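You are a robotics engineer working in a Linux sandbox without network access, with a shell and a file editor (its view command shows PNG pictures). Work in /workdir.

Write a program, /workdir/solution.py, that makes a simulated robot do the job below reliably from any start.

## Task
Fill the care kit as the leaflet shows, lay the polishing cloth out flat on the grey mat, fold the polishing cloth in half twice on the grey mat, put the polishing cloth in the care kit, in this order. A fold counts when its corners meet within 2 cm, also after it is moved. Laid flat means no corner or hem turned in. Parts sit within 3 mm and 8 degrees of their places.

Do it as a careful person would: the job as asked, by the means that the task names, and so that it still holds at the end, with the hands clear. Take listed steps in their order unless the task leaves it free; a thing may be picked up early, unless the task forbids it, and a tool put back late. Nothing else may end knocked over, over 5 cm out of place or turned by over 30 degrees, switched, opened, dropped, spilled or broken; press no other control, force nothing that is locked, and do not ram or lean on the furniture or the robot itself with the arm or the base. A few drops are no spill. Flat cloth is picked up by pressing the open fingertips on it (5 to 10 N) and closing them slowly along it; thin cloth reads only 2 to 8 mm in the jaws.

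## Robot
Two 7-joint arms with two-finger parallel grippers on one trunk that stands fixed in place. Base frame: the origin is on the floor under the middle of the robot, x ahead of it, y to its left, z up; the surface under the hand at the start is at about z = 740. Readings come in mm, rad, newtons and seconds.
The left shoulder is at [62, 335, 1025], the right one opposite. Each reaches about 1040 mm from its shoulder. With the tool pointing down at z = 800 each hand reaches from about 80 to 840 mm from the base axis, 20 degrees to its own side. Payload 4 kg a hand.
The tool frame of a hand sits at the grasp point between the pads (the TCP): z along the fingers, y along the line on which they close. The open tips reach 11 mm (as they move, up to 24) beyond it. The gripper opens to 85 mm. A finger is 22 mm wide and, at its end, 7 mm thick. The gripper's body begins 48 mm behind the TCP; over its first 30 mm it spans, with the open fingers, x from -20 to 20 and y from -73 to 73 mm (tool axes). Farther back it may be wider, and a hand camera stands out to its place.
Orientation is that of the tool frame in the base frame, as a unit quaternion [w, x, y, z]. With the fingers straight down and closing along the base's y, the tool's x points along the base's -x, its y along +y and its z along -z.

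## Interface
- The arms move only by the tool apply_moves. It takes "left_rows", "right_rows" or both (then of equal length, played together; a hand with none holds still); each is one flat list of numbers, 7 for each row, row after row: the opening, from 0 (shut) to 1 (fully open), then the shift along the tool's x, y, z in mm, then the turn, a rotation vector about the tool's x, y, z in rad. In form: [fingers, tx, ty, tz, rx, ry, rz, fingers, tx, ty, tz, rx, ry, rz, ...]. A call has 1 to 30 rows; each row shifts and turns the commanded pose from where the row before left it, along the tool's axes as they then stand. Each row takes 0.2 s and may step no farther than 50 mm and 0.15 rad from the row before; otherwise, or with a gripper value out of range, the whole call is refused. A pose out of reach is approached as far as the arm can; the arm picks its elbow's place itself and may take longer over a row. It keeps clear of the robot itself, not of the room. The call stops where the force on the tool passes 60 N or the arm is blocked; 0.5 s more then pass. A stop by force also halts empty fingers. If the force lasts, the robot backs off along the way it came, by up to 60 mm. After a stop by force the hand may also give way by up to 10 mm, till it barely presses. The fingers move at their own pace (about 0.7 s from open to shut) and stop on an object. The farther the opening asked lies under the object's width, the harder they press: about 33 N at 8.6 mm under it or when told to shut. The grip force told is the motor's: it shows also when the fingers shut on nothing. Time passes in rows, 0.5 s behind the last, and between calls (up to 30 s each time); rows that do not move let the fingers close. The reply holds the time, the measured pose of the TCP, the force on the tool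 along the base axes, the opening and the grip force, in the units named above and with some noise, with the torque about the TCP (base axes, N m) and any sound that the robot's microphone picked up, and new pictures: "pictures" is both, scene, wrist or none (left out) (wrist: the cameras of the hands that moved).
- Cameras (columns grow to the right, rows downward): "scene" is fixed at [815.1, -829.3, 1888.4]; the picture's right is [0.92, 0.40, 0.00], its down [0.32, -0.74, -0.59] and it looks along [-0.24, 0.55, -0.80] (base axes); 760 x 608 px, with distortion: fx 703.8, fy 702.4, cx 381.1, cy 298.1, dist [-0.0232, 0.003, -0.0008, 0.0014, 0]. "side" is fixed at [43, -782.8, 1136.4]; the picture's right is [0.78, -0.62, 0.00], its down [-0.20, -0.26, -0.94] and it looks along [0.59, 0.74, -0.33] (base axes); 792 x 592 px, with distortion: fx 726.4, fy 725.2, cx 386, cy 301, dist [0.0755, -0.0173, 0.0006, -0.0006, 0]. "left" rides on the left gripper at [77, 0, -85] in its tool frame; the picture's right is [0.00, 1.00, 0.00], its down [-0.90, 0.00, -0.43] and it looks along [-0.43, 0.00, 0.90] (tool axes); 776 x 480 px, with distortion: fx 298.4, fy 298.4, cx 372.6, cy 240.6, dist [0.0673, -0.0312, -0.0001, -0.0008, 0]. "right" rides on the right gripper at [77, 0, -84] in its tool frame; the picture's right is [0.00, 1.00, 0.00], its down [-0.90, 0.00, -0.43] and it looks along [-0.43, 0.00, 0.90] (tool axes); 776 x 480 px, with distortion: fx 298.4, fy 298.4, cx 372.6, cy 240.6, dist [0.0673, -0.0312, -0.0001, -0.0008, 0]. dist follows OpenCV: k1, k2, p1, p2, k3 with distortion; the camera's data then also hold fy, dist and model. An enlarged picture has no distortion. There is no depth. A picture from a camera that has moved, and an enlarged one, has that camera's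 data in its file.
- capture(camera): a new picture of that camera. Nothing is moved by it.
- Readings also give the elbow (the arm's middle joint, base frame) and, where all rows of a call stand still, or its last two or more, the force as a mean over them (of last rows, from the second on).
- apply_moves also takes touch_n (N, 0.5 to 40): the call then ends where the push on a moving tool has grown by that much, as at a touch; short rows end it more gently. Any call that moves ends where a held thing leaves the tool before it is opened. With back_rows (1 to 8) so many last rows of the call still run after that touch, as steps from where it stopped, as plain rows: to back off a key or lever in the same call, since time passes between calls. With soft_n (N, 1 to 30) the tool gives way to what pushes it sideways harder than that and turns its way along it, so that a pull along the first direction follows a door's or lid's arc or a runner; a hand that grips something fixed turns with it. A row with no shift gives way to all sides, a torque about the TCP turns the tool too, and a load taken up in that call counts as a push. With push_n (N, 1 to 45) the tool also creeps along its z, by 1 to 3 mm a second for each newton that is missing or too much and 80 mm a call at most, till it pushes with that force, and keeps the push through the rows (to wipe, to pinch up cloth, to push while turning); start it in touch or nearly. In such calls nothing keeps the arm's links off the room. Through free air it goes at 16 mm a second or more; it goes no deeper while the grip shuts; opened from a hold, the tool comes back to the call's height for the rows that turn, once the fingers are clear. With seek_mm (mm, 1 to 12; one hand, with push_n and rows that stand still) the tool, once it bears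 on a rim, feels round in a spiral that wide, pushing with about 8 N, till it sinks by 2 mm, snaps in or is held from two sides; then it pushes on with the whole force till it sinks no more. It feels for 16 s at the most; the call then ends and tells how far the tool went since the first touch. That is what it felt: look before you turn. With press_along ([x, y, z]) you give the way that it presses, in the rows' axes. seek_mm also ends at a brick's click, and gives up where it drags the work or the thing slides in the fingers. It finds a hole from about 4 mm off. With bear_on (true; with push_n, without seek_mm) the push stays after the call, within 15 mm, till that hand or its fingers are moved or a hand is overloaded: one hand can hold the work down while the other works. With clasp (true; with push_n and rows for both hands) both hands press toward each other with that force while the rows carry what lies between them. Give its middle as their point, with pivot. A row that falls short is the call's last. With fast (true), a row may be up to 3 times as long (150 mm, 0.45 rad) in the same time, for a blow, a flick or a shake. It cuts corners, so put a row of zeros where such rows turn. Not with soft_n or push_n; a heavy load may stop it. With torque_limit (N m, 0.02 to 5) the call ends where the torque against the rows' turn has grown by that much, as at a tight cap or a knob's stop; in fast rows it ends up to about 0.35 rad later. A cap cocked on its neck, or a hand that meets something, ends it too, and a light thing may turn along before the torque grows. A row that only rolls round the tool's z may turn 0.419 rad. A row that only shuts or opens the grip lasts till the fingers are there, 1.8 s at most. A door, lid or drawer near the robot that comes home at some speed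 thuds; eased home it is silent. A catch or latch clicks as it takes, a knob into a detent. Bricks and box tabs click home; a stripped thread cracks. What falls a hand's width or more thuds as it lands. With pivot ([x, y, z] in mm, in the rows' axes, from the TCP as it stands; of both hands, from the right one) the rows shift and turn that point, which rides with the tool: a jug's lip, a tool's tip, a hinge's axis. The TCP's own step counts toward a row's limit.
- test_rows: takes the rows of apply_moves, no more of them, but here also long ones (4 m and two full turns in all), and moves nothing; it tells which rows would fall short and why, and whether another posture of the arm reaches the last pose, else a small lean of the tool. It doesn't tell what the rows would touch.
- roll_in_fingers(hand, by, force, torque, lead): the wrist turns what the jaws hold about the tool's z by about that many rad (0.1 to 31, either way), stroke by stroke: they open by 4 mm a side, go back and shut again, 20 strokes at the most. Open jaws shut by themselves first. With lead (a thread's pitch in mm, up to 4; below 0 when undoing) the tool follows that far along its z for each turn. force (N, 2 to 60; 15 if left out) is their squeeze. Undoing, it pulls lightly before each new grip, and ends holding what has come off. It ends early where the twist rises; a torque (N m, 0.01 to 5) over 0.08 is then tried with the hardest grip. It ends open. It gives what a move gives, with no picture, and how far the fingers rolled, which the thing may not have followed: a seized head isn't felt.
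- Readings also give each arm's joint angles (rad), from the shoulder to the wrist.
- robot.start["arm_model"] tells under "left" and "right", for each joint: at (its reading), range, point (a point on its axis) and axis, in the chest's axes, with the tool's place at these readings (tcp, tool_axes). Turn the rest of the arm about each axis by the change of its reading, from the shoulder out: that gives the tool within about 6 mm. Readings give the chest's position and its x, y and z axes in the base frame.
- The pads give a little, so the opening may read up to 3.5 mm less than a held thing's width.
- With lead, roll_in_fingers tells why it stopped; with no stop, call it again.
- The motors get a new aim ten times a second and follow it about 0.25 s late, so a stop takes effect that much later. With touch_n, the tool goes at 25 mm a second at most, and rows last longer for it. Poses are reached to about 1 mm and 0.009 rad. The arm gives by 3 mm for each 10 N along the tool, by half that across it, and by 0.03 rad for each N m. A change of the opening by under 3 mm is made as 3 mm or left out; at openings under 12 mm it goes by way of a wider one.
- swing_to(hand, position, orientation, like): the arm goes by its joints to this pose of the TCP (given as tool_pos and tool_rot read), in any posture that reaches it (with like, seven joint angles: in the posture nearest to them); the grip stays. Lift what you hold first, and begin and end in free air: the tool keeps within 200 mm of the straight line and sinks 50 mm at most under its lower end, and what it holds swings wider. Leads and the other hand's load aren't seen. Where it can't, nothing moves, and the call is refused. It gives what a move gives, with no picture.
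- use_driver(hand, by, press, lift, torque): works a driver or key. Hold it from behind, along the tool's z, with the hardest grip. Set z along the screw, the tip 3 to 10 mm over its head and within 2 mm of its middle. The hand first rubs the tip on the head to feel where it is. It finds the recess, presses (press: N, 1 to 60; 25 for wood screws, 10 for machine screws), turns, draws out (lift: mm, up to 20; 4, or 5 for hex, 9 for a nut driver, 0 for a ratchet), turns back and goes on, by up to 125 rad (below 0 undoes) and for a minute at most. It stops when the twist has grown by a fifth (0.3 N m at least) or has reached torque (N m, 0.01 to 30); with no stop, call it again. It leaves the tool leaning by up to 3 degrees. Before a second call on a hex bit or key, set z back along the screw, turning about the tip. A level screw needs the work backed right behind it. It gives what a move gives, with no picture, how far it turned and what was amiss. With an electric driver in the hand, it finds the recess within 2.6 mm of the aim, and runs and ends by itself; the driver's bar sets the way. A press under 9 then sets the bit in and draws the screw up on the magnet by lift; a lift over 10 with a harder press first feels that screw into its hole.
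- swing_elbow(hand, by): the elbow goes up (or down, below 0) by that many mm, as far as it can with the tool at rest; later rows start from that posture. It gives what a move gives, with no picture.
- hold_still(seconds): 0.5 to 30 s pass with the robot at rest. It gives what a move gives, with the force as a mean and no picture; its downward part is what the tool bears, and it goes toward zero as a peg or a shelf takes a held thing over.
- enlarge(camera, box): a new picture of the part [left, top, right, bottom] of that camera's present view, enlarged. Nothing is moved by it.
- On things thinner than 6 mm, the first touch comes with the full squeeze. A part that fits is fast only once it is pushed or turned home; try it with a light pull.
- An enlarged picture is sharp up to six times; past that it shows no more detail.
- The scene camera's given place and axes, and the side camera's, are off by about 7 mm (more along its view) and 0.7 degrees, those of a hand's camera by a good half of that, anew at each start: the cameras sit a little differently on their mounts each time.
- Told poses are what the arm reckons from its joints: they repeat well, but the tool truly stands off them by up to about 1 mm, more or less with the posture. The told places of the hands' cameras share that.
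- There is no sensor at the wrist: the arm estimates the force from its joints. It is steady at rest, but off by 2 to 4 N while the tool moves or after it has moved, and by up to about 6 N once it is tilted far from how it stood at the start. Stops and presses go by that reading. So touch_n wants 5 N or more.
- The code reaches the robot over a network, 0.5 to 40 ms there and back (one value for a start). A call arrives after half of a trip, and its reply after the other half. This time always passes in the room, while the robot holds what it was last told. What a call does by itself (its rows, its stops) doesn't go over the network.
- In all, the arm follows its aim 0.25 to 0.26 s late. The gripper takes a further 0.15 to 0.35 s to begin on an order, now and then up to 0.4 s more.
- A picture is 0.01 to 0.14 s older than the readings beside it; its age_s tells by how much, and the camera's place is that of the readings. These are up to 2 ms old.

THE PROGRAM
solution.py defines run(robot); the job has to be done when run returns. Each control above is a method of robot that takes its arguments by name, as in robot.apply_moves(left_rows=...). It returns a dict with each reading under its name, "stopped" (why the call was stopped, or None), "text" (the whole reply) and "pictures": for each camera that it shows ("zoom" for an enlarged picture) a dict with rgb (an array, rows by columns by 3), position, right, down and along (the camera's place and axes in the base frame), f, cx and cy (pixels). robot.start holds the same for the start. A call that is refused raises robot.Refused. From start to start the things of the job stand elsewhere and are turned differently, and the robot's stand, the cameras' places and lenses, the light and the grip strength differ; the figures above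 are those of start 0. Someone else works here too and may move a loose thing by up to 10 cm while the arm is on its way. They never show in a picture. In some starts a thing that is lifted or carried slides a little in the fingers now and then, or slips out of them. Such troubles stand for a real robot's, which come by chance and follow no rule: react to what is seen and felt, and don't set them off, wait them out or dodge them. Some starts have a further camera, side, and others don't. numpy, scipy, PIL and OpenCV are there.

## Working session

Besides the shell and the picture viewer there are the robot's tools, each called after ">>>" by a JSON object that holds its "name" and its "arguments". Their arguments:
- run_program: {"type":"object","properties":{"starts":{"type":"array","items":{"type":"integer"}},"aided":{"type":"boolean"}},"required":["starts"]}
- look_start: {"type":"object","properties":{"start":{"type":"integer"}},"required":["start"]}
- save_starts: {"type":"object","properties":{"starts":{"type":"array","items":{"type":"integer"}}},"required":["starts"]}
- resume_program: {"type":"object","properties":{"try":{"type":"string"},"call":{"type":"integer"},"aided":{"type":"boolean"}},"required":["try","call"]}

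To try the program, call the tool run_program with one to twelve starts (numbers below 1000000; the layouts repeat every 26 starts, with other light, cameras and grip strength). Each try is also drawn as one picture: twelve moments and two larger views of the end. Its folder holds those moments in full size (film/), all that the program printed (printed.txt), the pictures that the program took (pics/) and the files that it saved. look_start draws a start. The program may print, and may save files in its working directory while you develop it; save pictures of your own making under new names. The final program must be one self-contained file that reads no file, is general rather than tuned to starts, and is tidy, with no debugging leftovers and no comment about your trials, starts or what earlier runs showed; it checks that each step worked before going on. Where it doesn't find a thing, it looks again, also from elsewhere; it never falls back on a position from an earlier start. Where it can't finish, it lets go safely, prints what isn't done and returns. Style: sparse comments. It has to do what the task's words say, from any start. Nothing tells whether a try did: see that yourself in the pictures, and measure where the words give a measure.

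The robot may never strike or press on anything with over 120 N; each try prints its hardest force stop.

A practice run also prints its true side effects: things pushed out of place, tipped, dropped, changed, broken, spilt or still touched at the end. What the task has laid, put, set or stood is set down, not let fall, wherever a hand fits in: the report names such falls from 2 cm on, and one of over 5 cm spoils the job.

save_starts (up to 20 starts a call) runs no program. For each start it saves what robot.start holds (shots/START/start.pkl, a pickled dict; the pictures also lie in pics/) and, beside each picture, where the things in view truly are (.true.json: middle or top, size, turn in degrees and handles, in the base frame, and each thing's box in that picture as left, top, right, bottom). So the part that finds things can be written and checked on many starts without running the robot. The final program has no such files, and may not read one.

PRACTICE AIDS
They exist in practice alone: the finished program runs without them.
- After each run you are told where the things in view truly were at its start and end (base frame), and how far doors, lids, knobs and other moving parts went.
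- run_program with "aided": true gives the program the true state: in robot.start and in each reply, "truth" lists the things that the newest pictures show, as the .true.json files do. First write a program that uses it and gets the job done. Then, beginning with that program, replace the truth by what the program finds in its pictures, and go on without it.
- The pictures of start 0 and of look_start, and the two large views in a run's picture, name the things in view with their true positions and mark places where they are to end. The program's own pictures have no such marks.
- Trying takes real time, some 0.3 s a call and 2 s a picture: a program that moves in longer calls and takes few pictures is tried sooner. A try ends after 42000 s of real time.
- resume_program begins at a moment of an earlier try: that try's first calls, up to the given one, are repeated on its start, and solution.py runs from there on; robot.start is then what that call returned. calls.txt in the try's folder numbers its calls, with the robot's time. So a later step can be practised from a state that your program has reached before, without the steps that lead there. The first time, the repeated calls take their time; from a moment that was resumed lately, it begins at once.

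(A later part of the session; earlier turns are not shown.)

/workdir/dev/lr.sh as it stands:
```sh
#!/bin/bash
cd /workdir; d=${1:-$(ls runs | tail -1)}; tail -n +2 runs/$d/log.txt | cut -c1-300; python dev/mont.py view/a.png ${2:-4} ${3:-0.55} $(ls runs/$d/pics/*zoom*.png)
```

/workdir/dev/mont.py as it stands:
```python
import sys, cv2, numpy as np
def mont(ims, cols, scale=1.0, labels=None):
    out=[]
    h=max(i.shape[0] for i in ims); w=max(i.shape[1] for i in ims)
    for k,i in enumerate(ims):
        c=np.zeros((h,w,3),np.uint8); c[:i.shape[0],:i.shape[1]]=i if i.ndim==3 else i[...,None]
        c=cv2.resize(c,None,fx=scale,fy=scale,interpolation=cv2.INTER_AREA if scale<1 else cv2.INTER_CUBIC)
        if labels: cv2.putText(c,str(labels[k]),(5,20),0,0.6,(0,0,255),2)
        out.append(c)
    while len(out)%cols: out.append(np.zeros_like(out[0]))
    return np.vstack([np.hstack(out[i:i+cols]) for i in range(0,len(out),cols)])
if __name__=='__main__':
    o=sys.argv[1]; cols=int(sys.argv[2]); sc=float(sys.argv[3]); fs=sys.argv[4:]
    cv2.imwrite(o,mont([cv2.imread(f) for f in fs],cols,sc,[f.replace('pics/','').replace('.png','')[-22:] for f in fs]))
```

```bash
cd /workdir; dev/lr.sh
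```

```text
/workdir/runs/075_start516 {'lift': 80, 'fore': 6, 'lane': 62, 'roll': 25, 'z': 9, 'w': 55, 'own': 38, 'tail': 24, 'in': 31}
  [1] see A=0.486 L=[300, 146, 301, 146] tips=[89, 94, 96, 92] T [[520, -106], [519, -106], [803, -2], [799, -2]] open=0.51 top=751 max=302
   pinch 46 l=4.1/4 r=55.3/0
[7] tent l=2.4/29 r=55.3/0 [[-0.9, -0.9, -1.4], [-0.9, 0.4, -0.9]] frame [[-3, 55, 1], [-1, 61, 1], [290, 9, 4], [288, 11, 1]] tool [[-4, -20, 37], [2, -21, 38]] [1.457, 1.166, 1.093, 2.388, 0.518, -0.887, -0.197]
[9] under l=2.4/29 r=55.3/0 [[-0.7, 0.1, -1.5], [-1.4, -0.1, -0.9]] frame [[4, 65, 1], [9, 72, 2], [290, 9, 4], [288, 11, 1]] tool [[-8, -51, 7], [0, -51, 9]] [1.377, 1.15, 1.073, 2.236, 0.592, -0.794, -0.239]
[11] shut l=2.4/29 r=2.0/29 [[-0.8, -0.1, -1.8], [-0.8, 1.8, 0.3]] frame [[17, 82, 1], [18, 85, 1], [272, 6, 4], [274, 9, 1]] tool [[10, -25, 22], [14, -26, 23]] [1.436, 1.19, 1.066, 2.279, 0.531, -0.817, -0.244]
[13] top l=2.4/29 r=2.0/29 [[-0.5, 3.1, -2.2], [-0.7, 0.1, -1.3]] frame [[11, 65, 72], [14, 71, 90], [147, 9, 4], [148, 12, 1]] tool [[2, -16, 66], [10, -15, 48]] [0.26, 0.747, -0.475, 1.41, 0.332, 1.038, 0.784]
Frame(x=np.float64(653.998786272557), y=np.float64(-51.113886083642576), yaw=7.076378177636812)
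[15] down l=2.4/29 r=2.0/29 [[-0.2, -2.2, -1.1], [-2.2, 0.8, 1.9]] frame [[-50, 48, 29], [-49, 51, 14], [3, -1, 5], [2, 2, 1]] tool [[8, -26, 6], [10, -26, 21]] [0.311, 1.098, -0.445, 1.009, 0.407, 1.089, 0.983]
[17] open l=55.9/0 r=56.4/0 [[-0.5, 1.7, -0.6], [-1.0, -0.6, -0.4]] frame [[-60, 32, 10], [-55, 43, 6], [4, -1, 5], [3, 2, 1]] tool [[-8, -64, 19], [4, -60, 24]] [0.323, 1.175, -0.443, 0.836, 0.401, 1.182, 1.035]
[19] up l=55.9/0 r=56.4/0 [[-0.6, 2.9, -1.5], [-0.3, -0.2, -0.6]] frame [[-60, 32, 11], [-55, 43, 6], [4, -1, 5], [3, 2, 1]] tool [[-10, -64, 73], [1, -60, 79]] [0.325, 1.112, -0.457, 0.791, 0.386, 1.285, 1.047]
[22] ironed l=85.2/0 r=56.4/0 [[1.3, 1.9, -1.6], [-1.5, -0.6, -1.0]] frame [[-57, 31, 10], [-47, 44, 5], [5, -5, 5], [4, -3, 1]] tool [[-10, -61, 74], [3, -52, 79]] [0.325, 1.114, -0.456, 0.791, 0.386, 1.286, 1.047]
```

View /workdir/view/a.png

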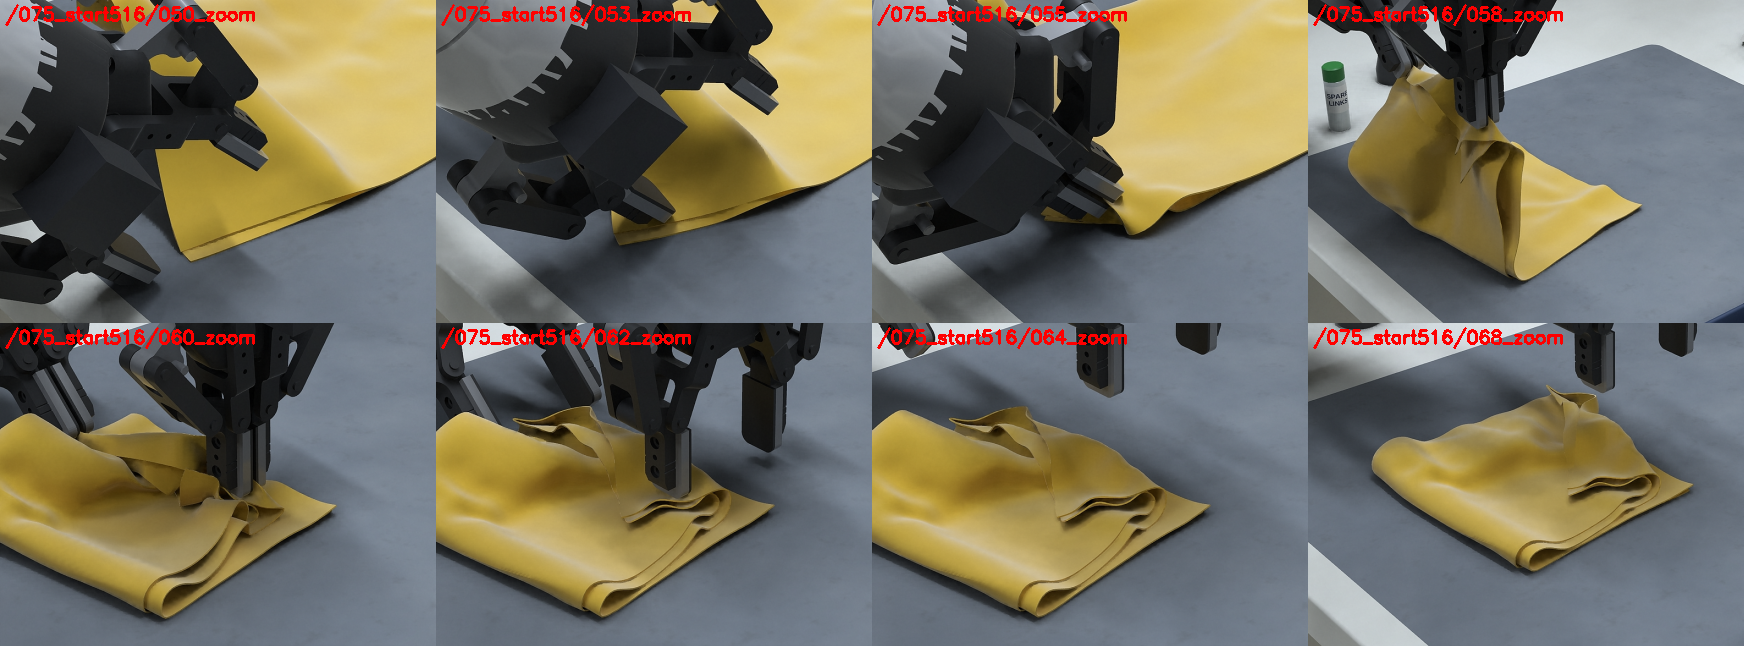

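```bash
cd /workdir; python dev/mont.py view/a.png 2 1.0 runs/074_start516/pics/063_zoom.png runs/075_start516/pics/050_zoom.png $(ls runs/075_start516/pics/*_right.png | sed -n 2p) $(ls runs/075_start516/pics/*_left.png | sed -n 2p); grep -n "def fold_twice" -A42 src_v23/h_cloth.py | cut -c1-200
```

```text
258:    def fold_twice(self, strip, width=50, gap=28, rise=45, inward=12, inset=20, hover=2.5, left_width=42):
259-        """Gives the outline of the square.
260-
261-        Pressing fingers drag the upper layer only, so at the open side they just start a ridge;
262-        lifting the folded side then raises the lower layer into it.
263-        """
264-        arms, mat = self.arms, self.mat
265-        folded, free = strip.middle(0), strip.middle(2)
266-        across = unit(folded - free)
267-        azimuth = bearing(across) - 90
268-        left, right = folded - across * 12 + UP, free + across * inset + UP
269-
270-        def grip(z, w):
271-            return {**abreast({"left": left + UP * z}, azimuth, 0, w),
272-                    **abreast({"right": right + UP * z}, azimuth, 0, gap + (width - gap) * max(0, w - 13) / (left_width - 13))}
273-
274-        def ridge(w):
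275-            return abreast({"right": right + UP * hover}, azimuth, 0, w)
276-
277-        self.pinch(grip, left_width, grip(70, left_width))
278-        top = left + UP * rise - across * inward
279-        arms.go(ridge(gap), ridge(gap), {**abreast({"left": top}, azimuth), "step": 12}, ridge(gap), holding=["left"])
280-        self.note("tent")
281-        views = arms.look(*(ridge(w) for w in np.linspace(gap, 13, 3)[1:]), ridge(0), ridge(0), holding=HANDS)
282-        self.overhang([views["right"]], right, azimuth)
283-        half, length = norm(top - right) / 2, (CLOTH_SIZE - width) / 2
284-        arms.go(*(abreast(either_side(level(top + right) / 2 + UP * (CLOTH + z), azimuth, half), azimuth) for z in (rise + 15, length + 15)),
285-                step=22, holding=HANDS)
286-        self.note("hang")
287-        end = vec(np.clip(560, mat.x - 150, mat.x - 20), np.clip(0, mat.y - 90, mat.y + 90), CLOTH)
288-        self.lay_square(end, 0, half, length, 48, 44, 22)
289-        return self.look()
290-
291-    def note(self, tag):
292-        pass
293-
294-    def stow(self, square, pin=40, slant=-6, tilt=28):
295-        """Takes the open end, so that the corners stay together: one finger pins it, the other ploughs it up."""
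296-        arms, kit, width = self.arms, self.kit, pin + 12
297-        fold = square.sides[1][20:-20]
298-        azimuth = bearing(fold[-1] - fold[0]) + 90
299-        frame = Frame(*square.centre[:2], azimuth)
300-        x, y = frame.local(square.points).T
```

View /workdir/view/a.png

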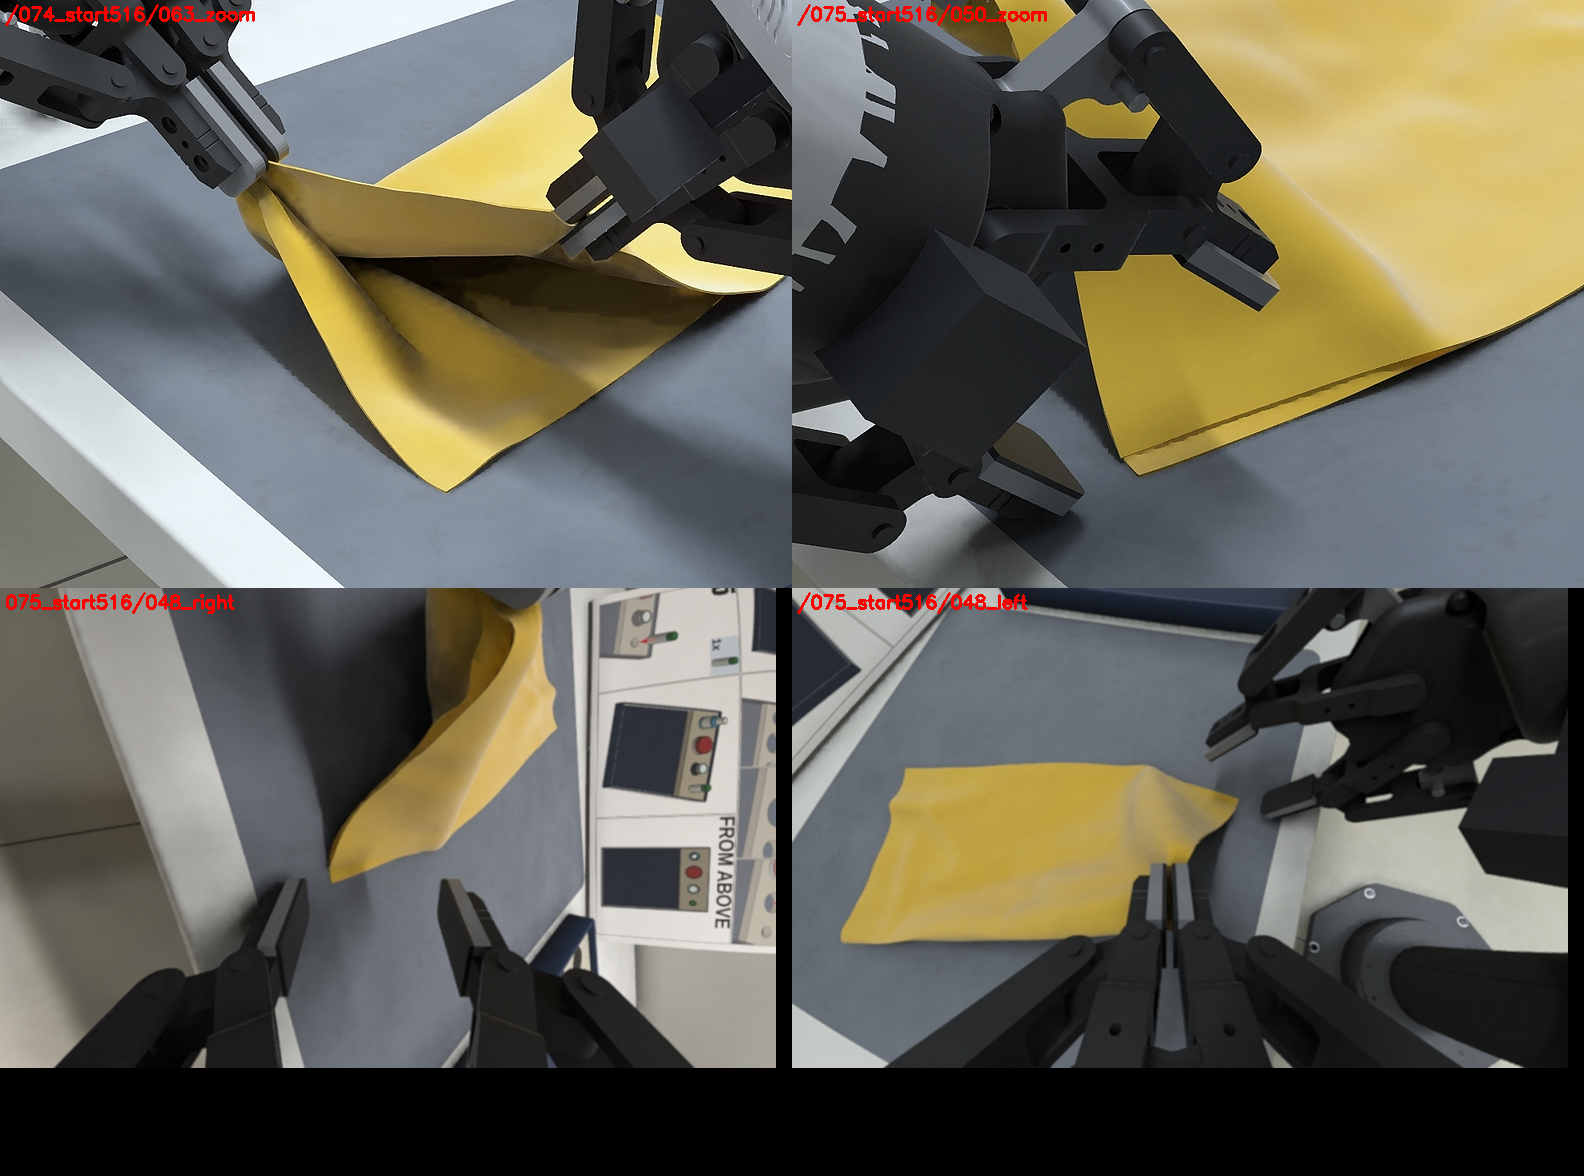

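```bash
cd /workdir; ls runs | cut -c1-3 | uniq -c | tr '\n' ' '; echo; grep -l "tent" runs/0[12]*/log.txt | head -40; for f in $(grep -l "tent" runs/023*/log.txt | head -6); do echo $f; grep -A8 "fold_twice" $f | cut -c1-220 | head -9; done
```

```text
      1 003       1 004       1 005       3 006      12 007       6 008       6 009       1 010       6 011       1 012       1 013       6 014       8 015       1 016      12 017      10 018      12 019      12 020       1 021       1 022      12 023      12 024       1 025       1 026       1 027       1 028       1 029       1 030       1 031       1 032       1 033       1 034       1 035       1 036       1 037       1 038       1 039       1 040       1 041       1 042      12 043       4 044       8 045       1 046       1 047       1 048       1 049      12 050       1 051      12 052       1 053       1 054       1 055       1 056       1 057       1 058       1 059       1 060       1 061       1 062      12 063      12 064      12 065       1 066       1 067       1 068       1 069       1 070      12 071      12 072       1 073       1 074       1 075 
runs/022_start118/log.txt
runs/023_start130/log.txt
runs/023_start132/log.txt
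runs/023_start134/log.txt
runs/023_start135/log.txt
runs/023_start136/log.txt
runs/023_start141/log.txt
runs/023_start145/log.txt
runs/023_start149/log.txt
runs/023_start152/log.txt
runs/023_start130/log.txt
[25] t=91.3 fold_twice
   pinch 42 l=3.2/7 r=27.2/1
    tent l=3.2/7 r=26.7/0 ten 0.0 [[469, -96, 741], [478, -102, 741], [728, -4, 743], [729, -11, 741]]
   overhang [123, 135] true far up/low [121, 122] near up/low [121, 136]
    hang l=3.2/6 r=3.2/3 ten 0.8 [[607, -65, 742], [603, -81, 766], [628, -66, 770], [623, -68, 765]]
  [34] see A=0.257 L=[142, 144, 168, 128] tips=[101, 117, 95, 108] T [[701, -63], [673, -81], [679, -74], [679, -79]] open=0.27 top=765 max=33
[34] t=128.7 stow
   pinch 52 l=2.8/6 r=5.2/2
    plough l=2.8/6 r=5.2/2 ten -0.0 [[693, -57, 741], [667, -76, 741], [661, -62, 750], [662, -74, 742]]
runs/023_start132/log.txt
[25] t=85.5 fold_twice
   pinch 42 l=4.3/11 r=20.3/0
    tent l=2.9/6 r=20.3/0 ten 0.5 [[522, -85, 741], [520, -84, 742], [774, 9, 746], [778, 4, 741]]
   overhang [130, 126] true far up/low [127, 129] near up/low [121, 127]
    hang l=2.9/5 r=3.2/8 ten 0.9 [[665, -58, 751], [643, -72, 766], [667, -46, 760], [661, -50, 757]]
  [34] see A=0.253 L=[147, 144, 153, 152] tips=[107, 110, 92, 110] T [[693, -77], [677, -84], [686, -66], [688, -70]] open=0.27 top=760 max=20
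[34] t=125.1 stow
   pinch 58 l=4.3/8 r=4.3/9
    plough l=4.3/8 r=4.3/9 ten -0.2 [[650, -74, 742], [649, -76, 745], [652, -62, 751], [651, -65, 744]]
runs/023_start134/log.txt
[29] t=102.2 fold_twice
   pinch 42 l=3.0/5 r=33.4/0
    tent l=3.0/4 r=33.1/0 ten 0.4 [[465, -91, 741], [468, -90, 742], [728, 8, 742], [730, 6, 741]]
   overhang [131, 139] true far up/low [123, 131] near up/low [132, 140]
    hang l=3.0/4 r=6.8/15 ten 1.5 [[521, -11, 741], [601, -70, 760], [617, -68, 771], [631, 23, 741]]
  [38] see A=0.289 L=[149, 147, 133, 176] tips=[95, 108, 118, 110] T [[632, 49], [686, -63], [673, -81], [672, 24]] open=0.3 top=784 max=136
[38] t=145.0 stow
   pinch 52 l=4.2/5 r=0.0/31
TROUBLE Slipped('the folded cloth was missed')
runs/023_start135/log.txt
[26] t=79.8 fold_twice
   pinch 42 l=3.6/5 r=20.9/0
    tent l=1.9/28 r=20.9/0 ten -0.1 [[464, -93, 741], [471, -91, 742], [720, -6, 744], [727, -5, 741]]
   overhang [131, 129] true far up/low [119, 130] near up/low [121, 130]
    hang l=1.9/27 r=3.1/4 ten -0.4 [[604, -74, 747], [597, -70, 763], [629, -57, 768], [626, -57, 755]]
  [35] see A=0.248 L=[143, 140, 159, 147] tips=[100, 97, 94] T [[697, -76], [680, -78], [681, -70], [691, -70]] open=0.26 top=764 max=17
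[35] t=120.2 stow
   pinch 46 l=6.5/15 r=4.3/8
    plough l=6.5/15 r=4.3/8 ten -1.2 [[665, -72, 742], [670, -76, 741], [663, -69, 756], [665, -67, 744]]
runs/023_start136/log.txt
[24] t=84.5 fold_twice
   pinch 42 l=2.7/5 r=27.4/0
    tent l=2.7/5 r=27.4/0 ten 1.2 [[468, -84, 741], [470, -85, 742], [721, 6, 744], [725, 2, 741]]
   overhang [121, 124] true far up/low [119, 122] near up/low [120, 127]
    hang l=2.7/4 r=2.7/40 ten 2.9 [[603, -64, 757], [569, -67, 770], [626, -51, 774], [619, -52, 767]]
  [33] see A=0.250 L=[149, 145, 150, 154] tips=[100, 91, 93, 102] T [[684, -89], [655, -69], [678, -73], [680, -78]] open=0.27 top=754 max=35
[33] t=122.3 stow
   pinch 58 l=4.6/9 r=7.6/20
    plough l=4.6/9 r=7.6/20 ten -0.3 [[644, -82, 746], [647, -67, 740], [646, -71, 760], [645, -74, 747]]
runs/023_start141/log.txt
[27] t=86.7 fold_twice
   pinch 42 l=2.0/26 r=22.1/0
    tent l=2.0/26 r=21.8/0 ten -1.4 [[516, -90, 741], [528, -96, 741], [775, 6, 744], [774, -6, 741]]
   overhang [126, 139] true far up/low [124, 122] near up/low [131, 141]
    hang l=2.0/26 r=7.1/10 ten 2.5 [[656, -61, 741], [641, -69, 761], [689, -60, 777], [678, -60, 762]]
  [36] see A=0.262 L=[140, 146, 167, 138] tips=[95, 98, 110, 116] T [[707, -65], [687, -79], [677, -80], [687, -75]] open=0.28 top=764 max=34
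[36] t=129.1 stow
   pinch 52 l=6.5/8 r=1.7/26
    plough l=6.5/8 r=1.7/26 ten -1.1 [[697, -61, 741], [670, -76, 740], [666, -79, 741], [667, -70, 741]]
```

```bash
cd /workdir; ls; wc -l src/*; cat src/h_cloth.py
```

```text
dev
pics
runs
shots
solution.py
src
src_v23
src_v25
src_v44
src_v49
src_v51
src_v62
src_v64
src_v71
start0
view
   68 src/a_base.py
   88 src/b_view.py
  150 src/c_site.py
  191 src/d_part_sight.py
  103 src/e_cloth_sight.py
  196 src/f_arms.py
  315 src/g_parts.py
  421 src/h_cloth.py
   43 src/i_run.py
 1575 total
# ---------------------------------------------------------------- handling the cloth

LEANING, UPRIGHT = {"left": 26, "right": 22}, {"left": 44, "right": 2}


def abreast(points, azimuth, tilt=0.0, width=0.0, leans=LEANING):
    """Both hands leaning toward each other, closing along the azimuth, tilted that way too."""
    return {hand: touching(point, turn(heading(azimuth - 90), tilt) @ aim(azimuth - 90 * SIDE[hand], leans[hand]), width)
            for hand, point in points.items()}


def either_side(centre, azimuth, half):
    return {hand: centre + heading(azimuth + 90) * SIDE[hand] * half for hand in HANDS}


class Folder:
    """A fold is made by pinching both ends of its line, lifting, and drawing the hanging halves down flat."""

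    CORNER_PINCH, CORNER_TAIL = 38, 18

    def __init__(self, arms, mat, kit):
        self.arms, self.mat, self.kit = arms, mat, kit
        self.chance = np.random.default_rng(0)
        self.stage, self.slants = 0, []

    def look(self, *legs, azimuth=0.0):
        back = max(-120, 510 - self.mat.x)
        above = {hand: Pose(self.mat.at(back, SIDE[hand] * 115, TABLE + 260), aim(0, 22), 85) for hand in HANDS}
        views = self.arms.look(*legs, above)
        self.arms.ease()
        return Outline(views.values(), self.mat.at(z=CLOTH + 1), azimuth)

    def on_mat(self, cloth):
        return abs(self.mat.local(cloth.points)).max() < MAT_HALF + 10

    def in_kit(self, cloth):
        x, y = self.kit.local(cloth.points).T
        return -260 < x.min() and x.max() < -INSERT_HALF[0] and abs(y).max() < INSERT_HALF[1]

    def aside(self, hand):
        return {hand: Pose(self.mat.at(-110, SIDE[hand] * 430, TABLE + 260), aim(0, 20), 85)}

    def lifted(self, height, hands=HANDS):
        return {hand: self.arms.moved(hand, UP * height) for hand in hands}

    def pinch(self, grip, width, *approach, press=3.2, pace=6):
        """Presses the open tips on the cloth and shuts them slowly; grip(height, opening) gives the poses."""
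        arms, hands = self.arms, list(grip(0, 0))
        closing = np.linspace(width, 13, int((width - 13) / pace) + 1)[1:]
        arms.go(*approach, grip(14, width))
        arms.go(*(grip(z, width) for z in (5, 0, -press, -press)), *(grip(-press, w) for w in closing), *[grip(min(-2, 2 - press), 0)] * 2)
        return all(arms.holds(hand) for hand in hands)

    def plough(self, pins, azimuth, widths, thickness, leans, press, pace, again=False):
        """Each hand's far finger pins the cloth while its near one slides along the mat and pushes the edge up against it."""
        most = max(widths.values())

        def grip(z, w):
            poses = {}
            for hand, pin in pins.items():
                own = min(w, widths[hand])
                tilt = math.degrees(math.asin(thickness / (max(own, 14) + 6)))
                poses.update(abreast({hand: pin - heading(azimuth) * own / 2 + UP * z}, azimuth, tilt, own, leans))
            return poses

        beside = {hand: pose._replace(place=pose.place + heading(azimuth + 90) * SIDE[hand] * 30) for hand, pose in grip(110, most).items()}
        approach = [grip(2, w) for w in np.linspace(0, most, 8)] if again else [beside, grip(45, most)]
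        if not self.pinch(grip, most, *approach, press=press, pace=pace):
            raise Slipped("an edge was missed")

    def unpinch(self, grip, width):
        """Opens the tips on the cloth, which smooths the pleat out again."""
        openings = [0, 0, *np.linspace(0, width, int(width / 10) + 1)[1:], width, width]
        self.arms.go(*(grip(-1.4, w) for w in openings), *(grip(z, width) for z in (4, 13, 31)))

    # Laying flat

    def corner_grip(self, hand, tip, way, inset=0.0, splay=0.0):
        """Pinch point, closing direction and tool axes next to a tip, or None where the hand can't work."""
        point = tip + way * (self.CORNER_TAIL + self.CORNER_PINCH / 2) - np.cross(UP, way) * SIDE[hand] * inset
        x, y = self.mat.local(point)
        azimuth = wrap(bearing(way) + (90 - splay) * SIDE[hand])
        lean = least_lean(hand, point + UP * 60, azimuth, 20 if x > 110 else 10)
        axes = aim(azimuth, lean)
        if abs(azimuth) > 80 or lean > 50 or not (-215 < x < 180 and -165 < y < 340 and in_reach(hand, touching(point, axes))):
            return None
        return point, way, axes

    def edge_grips(self, cloth, tips):
        """Grips at both ends of the rim between two tips, turned so that the wrists stay apart."""
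        for splay in range(0, 35, 5):
            grips = {hand: self.corner_grip(hand, tip.place, cloth.along(tip.index, -50 * SIDE[hand]), 11, splay) for hand, tip in tips.items()}
            if all(grips.values()) and norm(np.subtract(*(point - axes[:, 2] * WRIST for point, _, axes in grips.values()))) > 145:
                return grips
        return None

    def tail_grip(self, hand, cloth):
        tip = cloth.points[cloth.extreme(90 * SIDE[hand])]
        way = cloth.points[np.linalg.norm(cloth.points - tip, axis=1) < 70].mean(0) - tip
        grip = self.corner_grip(hand, tip, unit(unit(way) - vec(0, SIDE[hand] * 0.3, 0)))
        if grip is None:
            raise Blocked("the cloth's tail is out of reach")
        return grip

    def best_edge(self, cloth, facing):
        """The two tips in reach that are most likely neighbouring corners, if possible facing that way."""
        best, tips = (4.5, None), cloth.tips()
        for right in tips:
            for left in tips:
                rim, way = len(cloth.between(right.index, left.index)), left.place - right.place
                passed = sum(tip.angle < 110 for tip in tips if 0 < (tip.index - right.index) % len(cloth.points) < rim - 1)
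                doubt = (abs(rim - 290) / 25 + max(0, rim - norm(way) - 45) / 15 + abs(wrap(bearing(way) - 90 - facing)) / 40 + passed
                         + sum(max(0, abs(tip.angle - 90) - 8) for tip in (left, right)) / 20)
                if doubt < best[0] and rim < 345 and norm(way) > 190 and self.edge_grips(cloth, {"left": left, "right": right}):
                    best = doubt, {"left": left, "right": right}
        return best[1]

    def spread(self, grips, end, drag, span=CLOTH_SIZE, length=290, ahead=1):
        """Lifts the cloth by two corners, pulls them apart and draws it down, ahead or backward, to the end."""
        arms, width = self.arms, self.CORNER_PINCH
        if not grips:
            raise Blocked("a corner is out of reach")
        half, taut = norm(grips["left"][0] - grips["right"][0]) / 2, span / 2 - self.CORNER_TAIL - width
        drift = np.clip((half - taut + 3) / width, 0, 0.5)

        def grip(z, w):
            return {hand: touching(point + way * drift * (width - w) + UP * z, axes, w) for hand, (point, way, axes) in grips.items()}

        def apart(back, z, half, w=0):
            centre = end.at(-back * ahead, 0, TABLE + z)
            points, least = either_side(centre, end.yaw, half), int(np.interp(self.mat.local(centre)[0], (-130, 100), (10, 20)))
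            lean = max(least_lean(hand, level(point, TABLE + max(z, 30)) + vec(10, 0, 0), end.yaw, least) for hand, point in points.items())
            return {hand: touching(point, aim(end.yaw, lean), w) for hand, point in points.items()}

        if not self.pinch(grip, width, grip(100, width)):
            raise Slipped("a corner was missed")
        half, back, top = min(half, taut - 6), length + drag + 30, length + 30
        arms.go(self.lifted(40), apart(back - 130, top - 90, half - 4), apart(back, top, half), {**apart(back, top, half), "rows": 3}, holding=HANDS)
        self.note("hung")
        slack = arms.tension()
        while half < taut + 20 and arms.tension() - slack < 3:
            half += 2.5
            arms.go(apart(back, top, half), {**apart(back, top, half), "rows": 2}, holding=HANDS)
        self.note(f"half {half - taut} {arms.tension() - slack:.1f}")
        half -= 1.5
        arms.go(apart(length - 70 + drag, length - 70, half), apart(60 + drag / 3, 60, half), apart(-6, 20, half),
                {**apart(2, 5, half - 7), "step": 6}, step=35, holding=HANDS)
        self.unpinch(lambda z, w: apart(2 - w / 10, z, half - 7 + w / 2, w), width + 16)

    def stroke(self, strokes):
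        """Draws the shut fingertips over the cloth; strokes: hand -> (start, shift, depth)."""
        axes = {hand: aim(0, max(least_lean(hand, point + UP * 30, 0, 12) for point in (start, start + shift)))
                for hand, (start, shift, _) in strokes.items()}
        rows = 3 + int(max(norm(shift) for _, shift, _ in strokes.values()) / 10)

        def at(share, z=0):
            return {hand: touching(start + shift * share + UP * (z or -depth), axes[hand], 0) for hand, (start, shift, depth) in strokes.items()}

        self.arms.go(at(0, 70), at(0, 25), {**at(0), "step": 9}, at(0), {**at(1), "rows": rows}, at(1), {**at(1, 25), "step": 10})

    def tug(self, cloth, ahead):
        """Pulls the far (1) or near (-1) corners outward, each by what its two sides lack."""
        left, right = cloth.ends(ahead)
        across, lack = unit(left - right), max(0, CLOTH_SIZE + 1 - norm(left - right))
        out = np.cross(across, UP) * ahead
        self.stroke({hand: (corner - out * 9 - across * SIDE[hand] * 11,
                            across * SIDE[hand] * lack / 2 + out * np.clip(CLOTH_SIZE - 2 - length, 2, 24), 1.8)
                     for hand, corner, length in zip(HANDS, (left, right), cloth.lengths[[0, 2]])})

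    def brush(self, cloth, corner):
        """One hand pins the cloth while the other brushes a corner outward."""
        tip, out = cloth.corners[corner], heading(cloth.azimuth + 45 + 90 * corner)
        reach = min(35, (160 - self.mat.local(tip)[0]) / out[0]) if out[0] > 0 else 35
        self.stroke({HANDS[corner > 1]: (tip - out * 62, out * (62 + reach), -0.3), HANDS[corner < 2]: (tip - out * 280, np.zeros(3), 2.2)})

    def trail(self, hand, first, last):
        """Lets the cloth hang from one hand and draws it out across the mat, from one y to another."""
        arms, other, sense = self.arms, HANDS[hand == "left"], np.sign(last - first)

        def at(y, z, w=0):
            point = self.mat.at(-70, y + sense * w / 2, CLOTH + z)
            azimuth = bearing(point - SHOULDER[hand]) * min(1, max(z, 0) / 250)
            return {hand: touching(point, aim(azimuth, least_lean(hand, level(point, CLOTH + max(z, 40)), azimuth, 10 + int(z / 16))), w)}

        high = max(arms.goal[hand].place[2], TABLE + 200)
        arms.go({other: Pose(level(arms.goal[other].place, high))}, self.aside(other))
        arms.go({hand: Pose(level(arms.goal[hand].place, high))}, at(first + 60 * sense, 380), at(first, 445), {**at(first, 445), "rows": 3},
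                *(at(first + (last - first) * s, 445 - 425 * s) for s in (0.35, 0.7, 1)), {**at(last - 7 * sense, 5), "step": 6}, step=35, holding=[hand])
        self.unpinch(lambda z, w: at(last - 7 * sense, z, w), self.CORNER_PINCH + 8)

    def pick(self, hand, point, axes):
        def grip(z, w):
            return {hand: touching(point + UP * z, axes, w)}

        self.arms.go(self.aside(HANDS[hand == "left"]))
        if not self.pinch(grip, self.CORNER_PINCH, grip(120, self.CORNER_PINCH)):
            raise Slipped("the cloth was missed")

    def shake_out(self, cloth):
        """A trailed cloth ends in a corner, and trailed from that in the opposite one; hung between those two, it shows a third."""
        x, y = self.kit.local(cloth.centre)
        if y < 115:
            self.pick("right", self.kit.at(np.clip(x, -215, -90), np.clip(y, -55, 55), KIT_FLOOR + 3), aim(self.kit.yaw, 10))
            self.trail("right", -300, 130)
            cloth = self.look()
        if np.ptp(cloth.points[:, 1]) < 345 or len(self.slants) > 1:
            x, y = self.mat.local(cloth.inside).T
            spots = cloth.inside[(abs(x + 20) < 150) & (y > -140)]
            if not len(spots):
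                raise Trouble("the cloth is out of reach")
            point = max(self.chance.choice(spots, 8), key=lambda spot: norm(spot - cloth.centre))
            self.pick("left", point + UP, aim(0, least_lean("left", point + UP * 120, 0, 10)))
            self.trail("left", 330, -120)
            point, _, axes = self.tail_grip("left", self.look())
            self.pick("left", point, axes)
            self.trail("left", -170, 280)
            cloth = self.look()
        self.slants = [0, 0]
        diagonal = CLOTH_SIZE * 2 ** 0.5
        self.spread({hand: self.tail_grip(hand, cloth) for hand in HANDS}, Frame(*self.mat.at(-130, 55)[:2], self.mat.yaw), 10, diagonal, diagonal / 2, -1)

    def put_down(self):
        """After a mishap: lays down whatever still hangs in a hand."""
        arms = self.arms
        held = [hand for hand in HANDS if arms.goal[hand].width < 1 and arms.holds(hand)]
        arms.go({hand: Pose(width=20) for hand in HANDS if hand not in held[:1]}, {hand: Pose() for hand in HANDS})
        if held:
            self.slants = [0]
            self.trail(held[0], *{"left": (-170, 280), "right": (-300, 130)}[held[0]])
        arms.go(self.lifted(60))

    def smooth(self, cloth):
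        """Works ripples and turned corners out of a cloth that lies open."""
        brushed, tugs = [], 0
        while cloth.is_open() and self.on_mat(cloth):
            blunt = [k for k in range(4) if not cloth.is_sharp(k) and brushed.count(k) < 1 + (tugs > 0)]
            short = [k for k in range(4) if cloth.lengths[[k - 1, k]].min() < 282 and k not in brushed]
            if blunt or short and tugs > 2:
                brushed.append((blunt + short)[0])
                self.brush(cloth, brushed[-1])
            elif tugs < 4 and (cloth.lengths < (287, 292, 287, 290)).any():
                far = cloth.lengths[3] < 290 or cloth.lengths[1] >= 292 and self.mat.local(cloth.corners)[:, 0].min() < -172
                self.tug(cloth, 1 if far else -1)
                tugs += 1
            else:
                break
            cloth = self.look()
        return cloth

    def flatten(self, cloth):
        """One round. The cloth is spread by an edge: square to the mat or, to bring the next edge within reach, aslant."""
        slants = self.slants
        tips = self.best_edge(cloth, -sum(slants[-1:]))
        if not tips or len(slants) > 6:
            self.shake_out(cloth)
            return self.look()
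        if norm(tips["left"].place - tips["right"].place) < 270:
            self.stroke({hand: (tip.place + tip.inward * 13, -tip.inward * 26, 1.8) for hand, tip in tips.items()})
            cloth = self.look()
            tips = {hand: min(cloth.tips(), key=lambda new: norm(new.place - tip.place + tip.inward * 26)) for hand, tip in tips.items()}
        breadth = {hand: cloth.breadth(tip) for hand, tip in tips.items()}
        doubled = min(HANDS, key=breadth.get)
        aslant = slants[-1:] == [0] and (breadth[doubled] < 80 or slants[-2:] == [0, 0])
        slant = {"left": 40, "right": np.interp(self.mat.y, (20, 90), (-40, -30))}[doubled] if aslant else 0
        self.note(f"slant {slant} {breadth}")
        end = self.mat.at(-60, 30) + heading(slant) * 135 if slant else self.mat.at(118, 0)
        self.spread(self.edge_grips(cloth, tips), Frame(*end[:2], self.mat.yaw + slant), 26 if slant else 70)
        slants.append(slant)
        return self.smooth(self.look())

    # Folding

    def lay(self, grip, length, lead, release=14):
        """Draws the hanging fold down; grip(distance from the end, height, share of the way) gives the poses."""
        self.arms.go(grip(length + lead, length + 6, 0), grip(length + lead * 0.55, length - 16, 0.1), grip(length - 4, length - 26, 0.2),
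                     grip(length / 2 + 2, 0.43 * length, 0.55), grip(15, 10, 1), {**grip(0, 4, 1), "step": 10}, step=20, holding=HANDS)

        def opened(back, z):
            return {hand: pose._replace(width=release) for hand, pose in grip(back, z, 1).items()}

        self.arms.go({**opened(0, 8), "rows": 3}, {**opened(-34, 24), "step": 12}, opened(-20, 120))

    def lay_square(self, end, azimuth, half, length, lead, most_tilt, clearance):
        way = heading(azimuth)

        def tilts(centre):
            return [tilt for tilt in range(0, 56, 2) if all(
                in_reach(*item) for item in abreast(either_side(centre, azimuth, half), azimuth, tilt).items())] or [30]

        first = min(tilts(end + way * (length + lead) + UP * (length + clearance)))
        last = min(most_tilt, max(tilts(end - way * 34 + UP * 20)))

        def grip(back, z, share):
            return abreast(either_side(end + way * back + UP * z, azimuth, half), azimuth, first + (last - first) * share)

        self.arms.go(grip(length + lead, length + clearance, 0), step=30, holding=HANDS)
        self.lay(grip, length, lead, 36)

    def fold_once(self, cloth, width=42):
        """Gives the outline of the strip."""
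        arms, mat = self.arms, self.mat
        near, far = cloth.middle(1), cloth.middle(3)
        way = unit(far - near)
        points = {"left": far - way * 13, "right": near + way * 13}
        lean = least_lean("left", points["left"] + UP * 100, bearing(way), 10)
        leans = {"left": lean, "right": max(5, lean - 22)}

        def grip(z, w):
            return {hand: touching(points[hand] + UP * z, aim(bearing(way), leans[hand]), w) for hand in HANDS}

        beside = {hand: pose._replace(place=pose.place + vec(0, SIDE[hand] * 100, 0)) for hand, pose in grip(140, width).items()}
        if not self.pinch(grip, width, beside, grip(60, width)):
            raise Slipped("an edge was missed")
        half, drag = min(137.5, norm(points["left"] - points["right"]) / 2 + 3), np.interp(mat.x, (565, 615), (-79, -70))
        end = vec(mat.x - np.interp(mat.x, (565, 615), (30, 43)), np.clip(70, mat.y - 5, mat.y + 120), CLOTH)
        tilts = {"left": (25, 42), "right": (0, 32)}

        def hang(back, z, share):
            return {hand: touching(point, turn(heading(drag - 90), np.interp(share, (0, 1), tilts[hand])) @ aim(drag + 90, leans[hand]))
                    for hand, point in either_side(end + heading(drag) * back + UP * z, drag, half).items()}

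        arms.go(self.lifted(110), hang(182, 150, 0), step=35, holding=HANDS)
        self.lay(hang, 132, 50)
        return self.look({hand: arms.moved(hand, vec(0, SIDE[hand] * 80, 40)) for hand in HANDS}, azimuth=drag + 90)

    def fold_twice(self, strip):
        """Draws the strip within reach and lays its near end on the far one; gives the outline of the square."""
        arms, mat, deep = self.arms, self.mat, {"left": 34, "right": 46}
        point, along = strip.line(2)
        frame = Frame(*point[:2], bearing(along))
        x, y = frame.local(strip.points).T
        close = y[x < x.min() + 40]
        lanes = {"left": close.max() - 17, "right": close.min() + 14}
        pins = {hand: frame.at(x[abs(y - lanes[hand]) < 8].min() + deep[hand], lanes[hand]) for hand in HANDS}
        bare = Chart(frame.at(x[y < close.min() + 40].min() + 15, close.min() + 20), (8, 12), 1.0, frame.yaw)
        for attempt in range(3):
            self.plough(pins, frame.yaw, {hand: deep[hand] + 12 for hand in HANDS}, 2.4 + attempt, UPRIGHT, 4, 4, attempt > 0)
            left_behind = cloth_mask(arms.look({"right": Pose()}, free=False).values(), bare).mean()
            self.note(f"bare {left_behind:.2f}")
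            if left_behind < 0.4:
                break
        arms.go({hand: arms.moved(hand, UP * 50 + along * 15) for hand in HANDS}, step=15, holding=HANDS)

        end = Frame(min(675, mat.x + 60), np.clip(-10, mat.y - 105, mat.y + 105) - 75, 0)

        def at(x, z, share, width=0, ahead=0):
            """Both hands; with the whole share of the way gone, the held end is due at x."""
            points = {hand: end.at(x + ahead - (deep[hand] - 3 * (hand == "left")) * share, lanes[hand] - close.min(), CLOTH + z) for hand in HANDS}
            return abreast(points, end.yaw, 0, width, UPRIGHT)

        views = arms.look(at(-255, 75, -0.4), at(-205, 100, -0.2), at(-150, 112, 0), step=20, holding=HANDS, free=False)
        chart = Chart(end.at(0, 75, CLOTH + 1), (110, 150), 1.0)
        points = chart.points[cloth_mask(views.values(), chart) > 0]
        if not len(points):
            raise Slipped("the strip's far end is not to be seen")
        tips = [points[np.argmax(points @ heading(SIDE[hand] * 45))] for hand in HANDS]
        end = Frame(*tips[1][:2], bearing(tips[0] - tips[1]) - 90)
        x, y = end.local(points).T
        end = Frame(*end.at(x[y < 30].max() - 23, y[x > -30].min() + 4.5)[:2], end.yaw)
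        self.note(f"tail {np.round(end)}")
        arms.go(at(-68, 60, 0.6), at(-15, 20, 1), {**at(0, 7, 1), "step": 8}, step=20, holding=HANDS)

        # The near fingers then pin the fold while the far ones slide on, which irons out the end that was pushed up.
        def opened(x, z, width):
            return at(x, z, 1, width, width / 2)

        arms.go(*(opened(-w / 8, 7, w) for w in (0, 14, 28, 42, 56, 56, 56, 56)), {**opened(-7, 62, 56), "step": 20}, opened(-7, 62, 56))
        arms.go({**opened(-22, 62, 0), "rows": 3}, {**opened(-22, 62, 0), "rows": 3}, opened(-22, 20, 0), {**opened(-22, -0.5, 0), "step": 8})
        arms.go(*(opened(-22, -0.5, w) for w in (*range(0, 86, 5), 85, 85)))
        self.note("ironed")
        return self.look({**opened(-22, 25, 85), "step": 10}, opened(-22, 90, 85), azimuth=end.yaw)

    def note(self, tag):
        pass

    def look_in_kit(self):
        arms = self.arms
        views = [arms.look({**self.aside("left"), "right": Pose(self.kit.at(-190, y, TABLE + 220), aim(self.kit.yaw, 25), 85)})["right"] for y in (70, -70)]
        self.kit = track_kit(views, self.kit, []) or self.kit
        return views

    def stow(self, square, half=56, pin=42):
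        """Hangs the square from its folded edge, which holds all layers, and draws it down into the kit."""
        arms = self.arms
        self.look_in_kit()
        point, across = square.line(1)
        frame = Frame(*point[:2], bearing(across) + 90)
        x, y = frame.local(square.points).T
        centre = (y[x < pin].min() + y[x < pin].max()) / 2
        self.plough(either_side(frame.at(pin, centre), frame.yaw, half), frame.yaw, dict.fromkeys(HANDS, pin + 14), 0.8, LEANING, 6.5, 2.5)
        self.note("shut")
        length = CLOTH_SIZE / 2 - pin
        arms.go({hand: arms.moved(hand, heading(frame.yaw) * 40 + UP * (length + 42)) for hand in HANDS}, step=30, holding=HANDS)
        self.note("hang")
        self.lay_square(self.kit.at(-192, 0, KIT_FLOOR + 1), self.kit.yaw, half, length, 30, 28, 45)
        arms.go(self.lifted(60))
        return Outline(self.look_in_kit(), self.kit.at(-150, 0, KIT_FLOOR + 2), self.kit.yaw)

    def reached(self, stage, cloth):
        """The cloth is as it should be after that many steps."""
        shape = (None, cloth.is_flat, cloth.is_strip, cloth.is_square, cloth.is_square)[stage]
        return stage == 0 or shape() and (self.in_kit if stage == 4 else self.on_mat)(cloth)

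    def put_away(self):
        """Takes the steps in turn; one that fails is tried again or, if it has spoilt the shape, all are."""
        steps, cloth, mishap = (self.flatten, self.fold_once, self.fold_twice, self.stow), self.look(), False
        while self.stage < len(steps):
            self.arms.check_time()
            try:
                if mishap:
                    self.put_down()
                    cloth, mishap = self.look(azimuth=cloth.azimuth * (self.stage > 0)), False
                else:
                    cloth = steps[self.stage](cloth)
            except (Slipped, Blocked):
                mishap = True
                continue
            if self.reached(self.stage + 1, cloth):
                self.stage, self.slants = self.stage + 1, []
            elif not self.reached(self.stage, cloth):
                self.stage = 0
```

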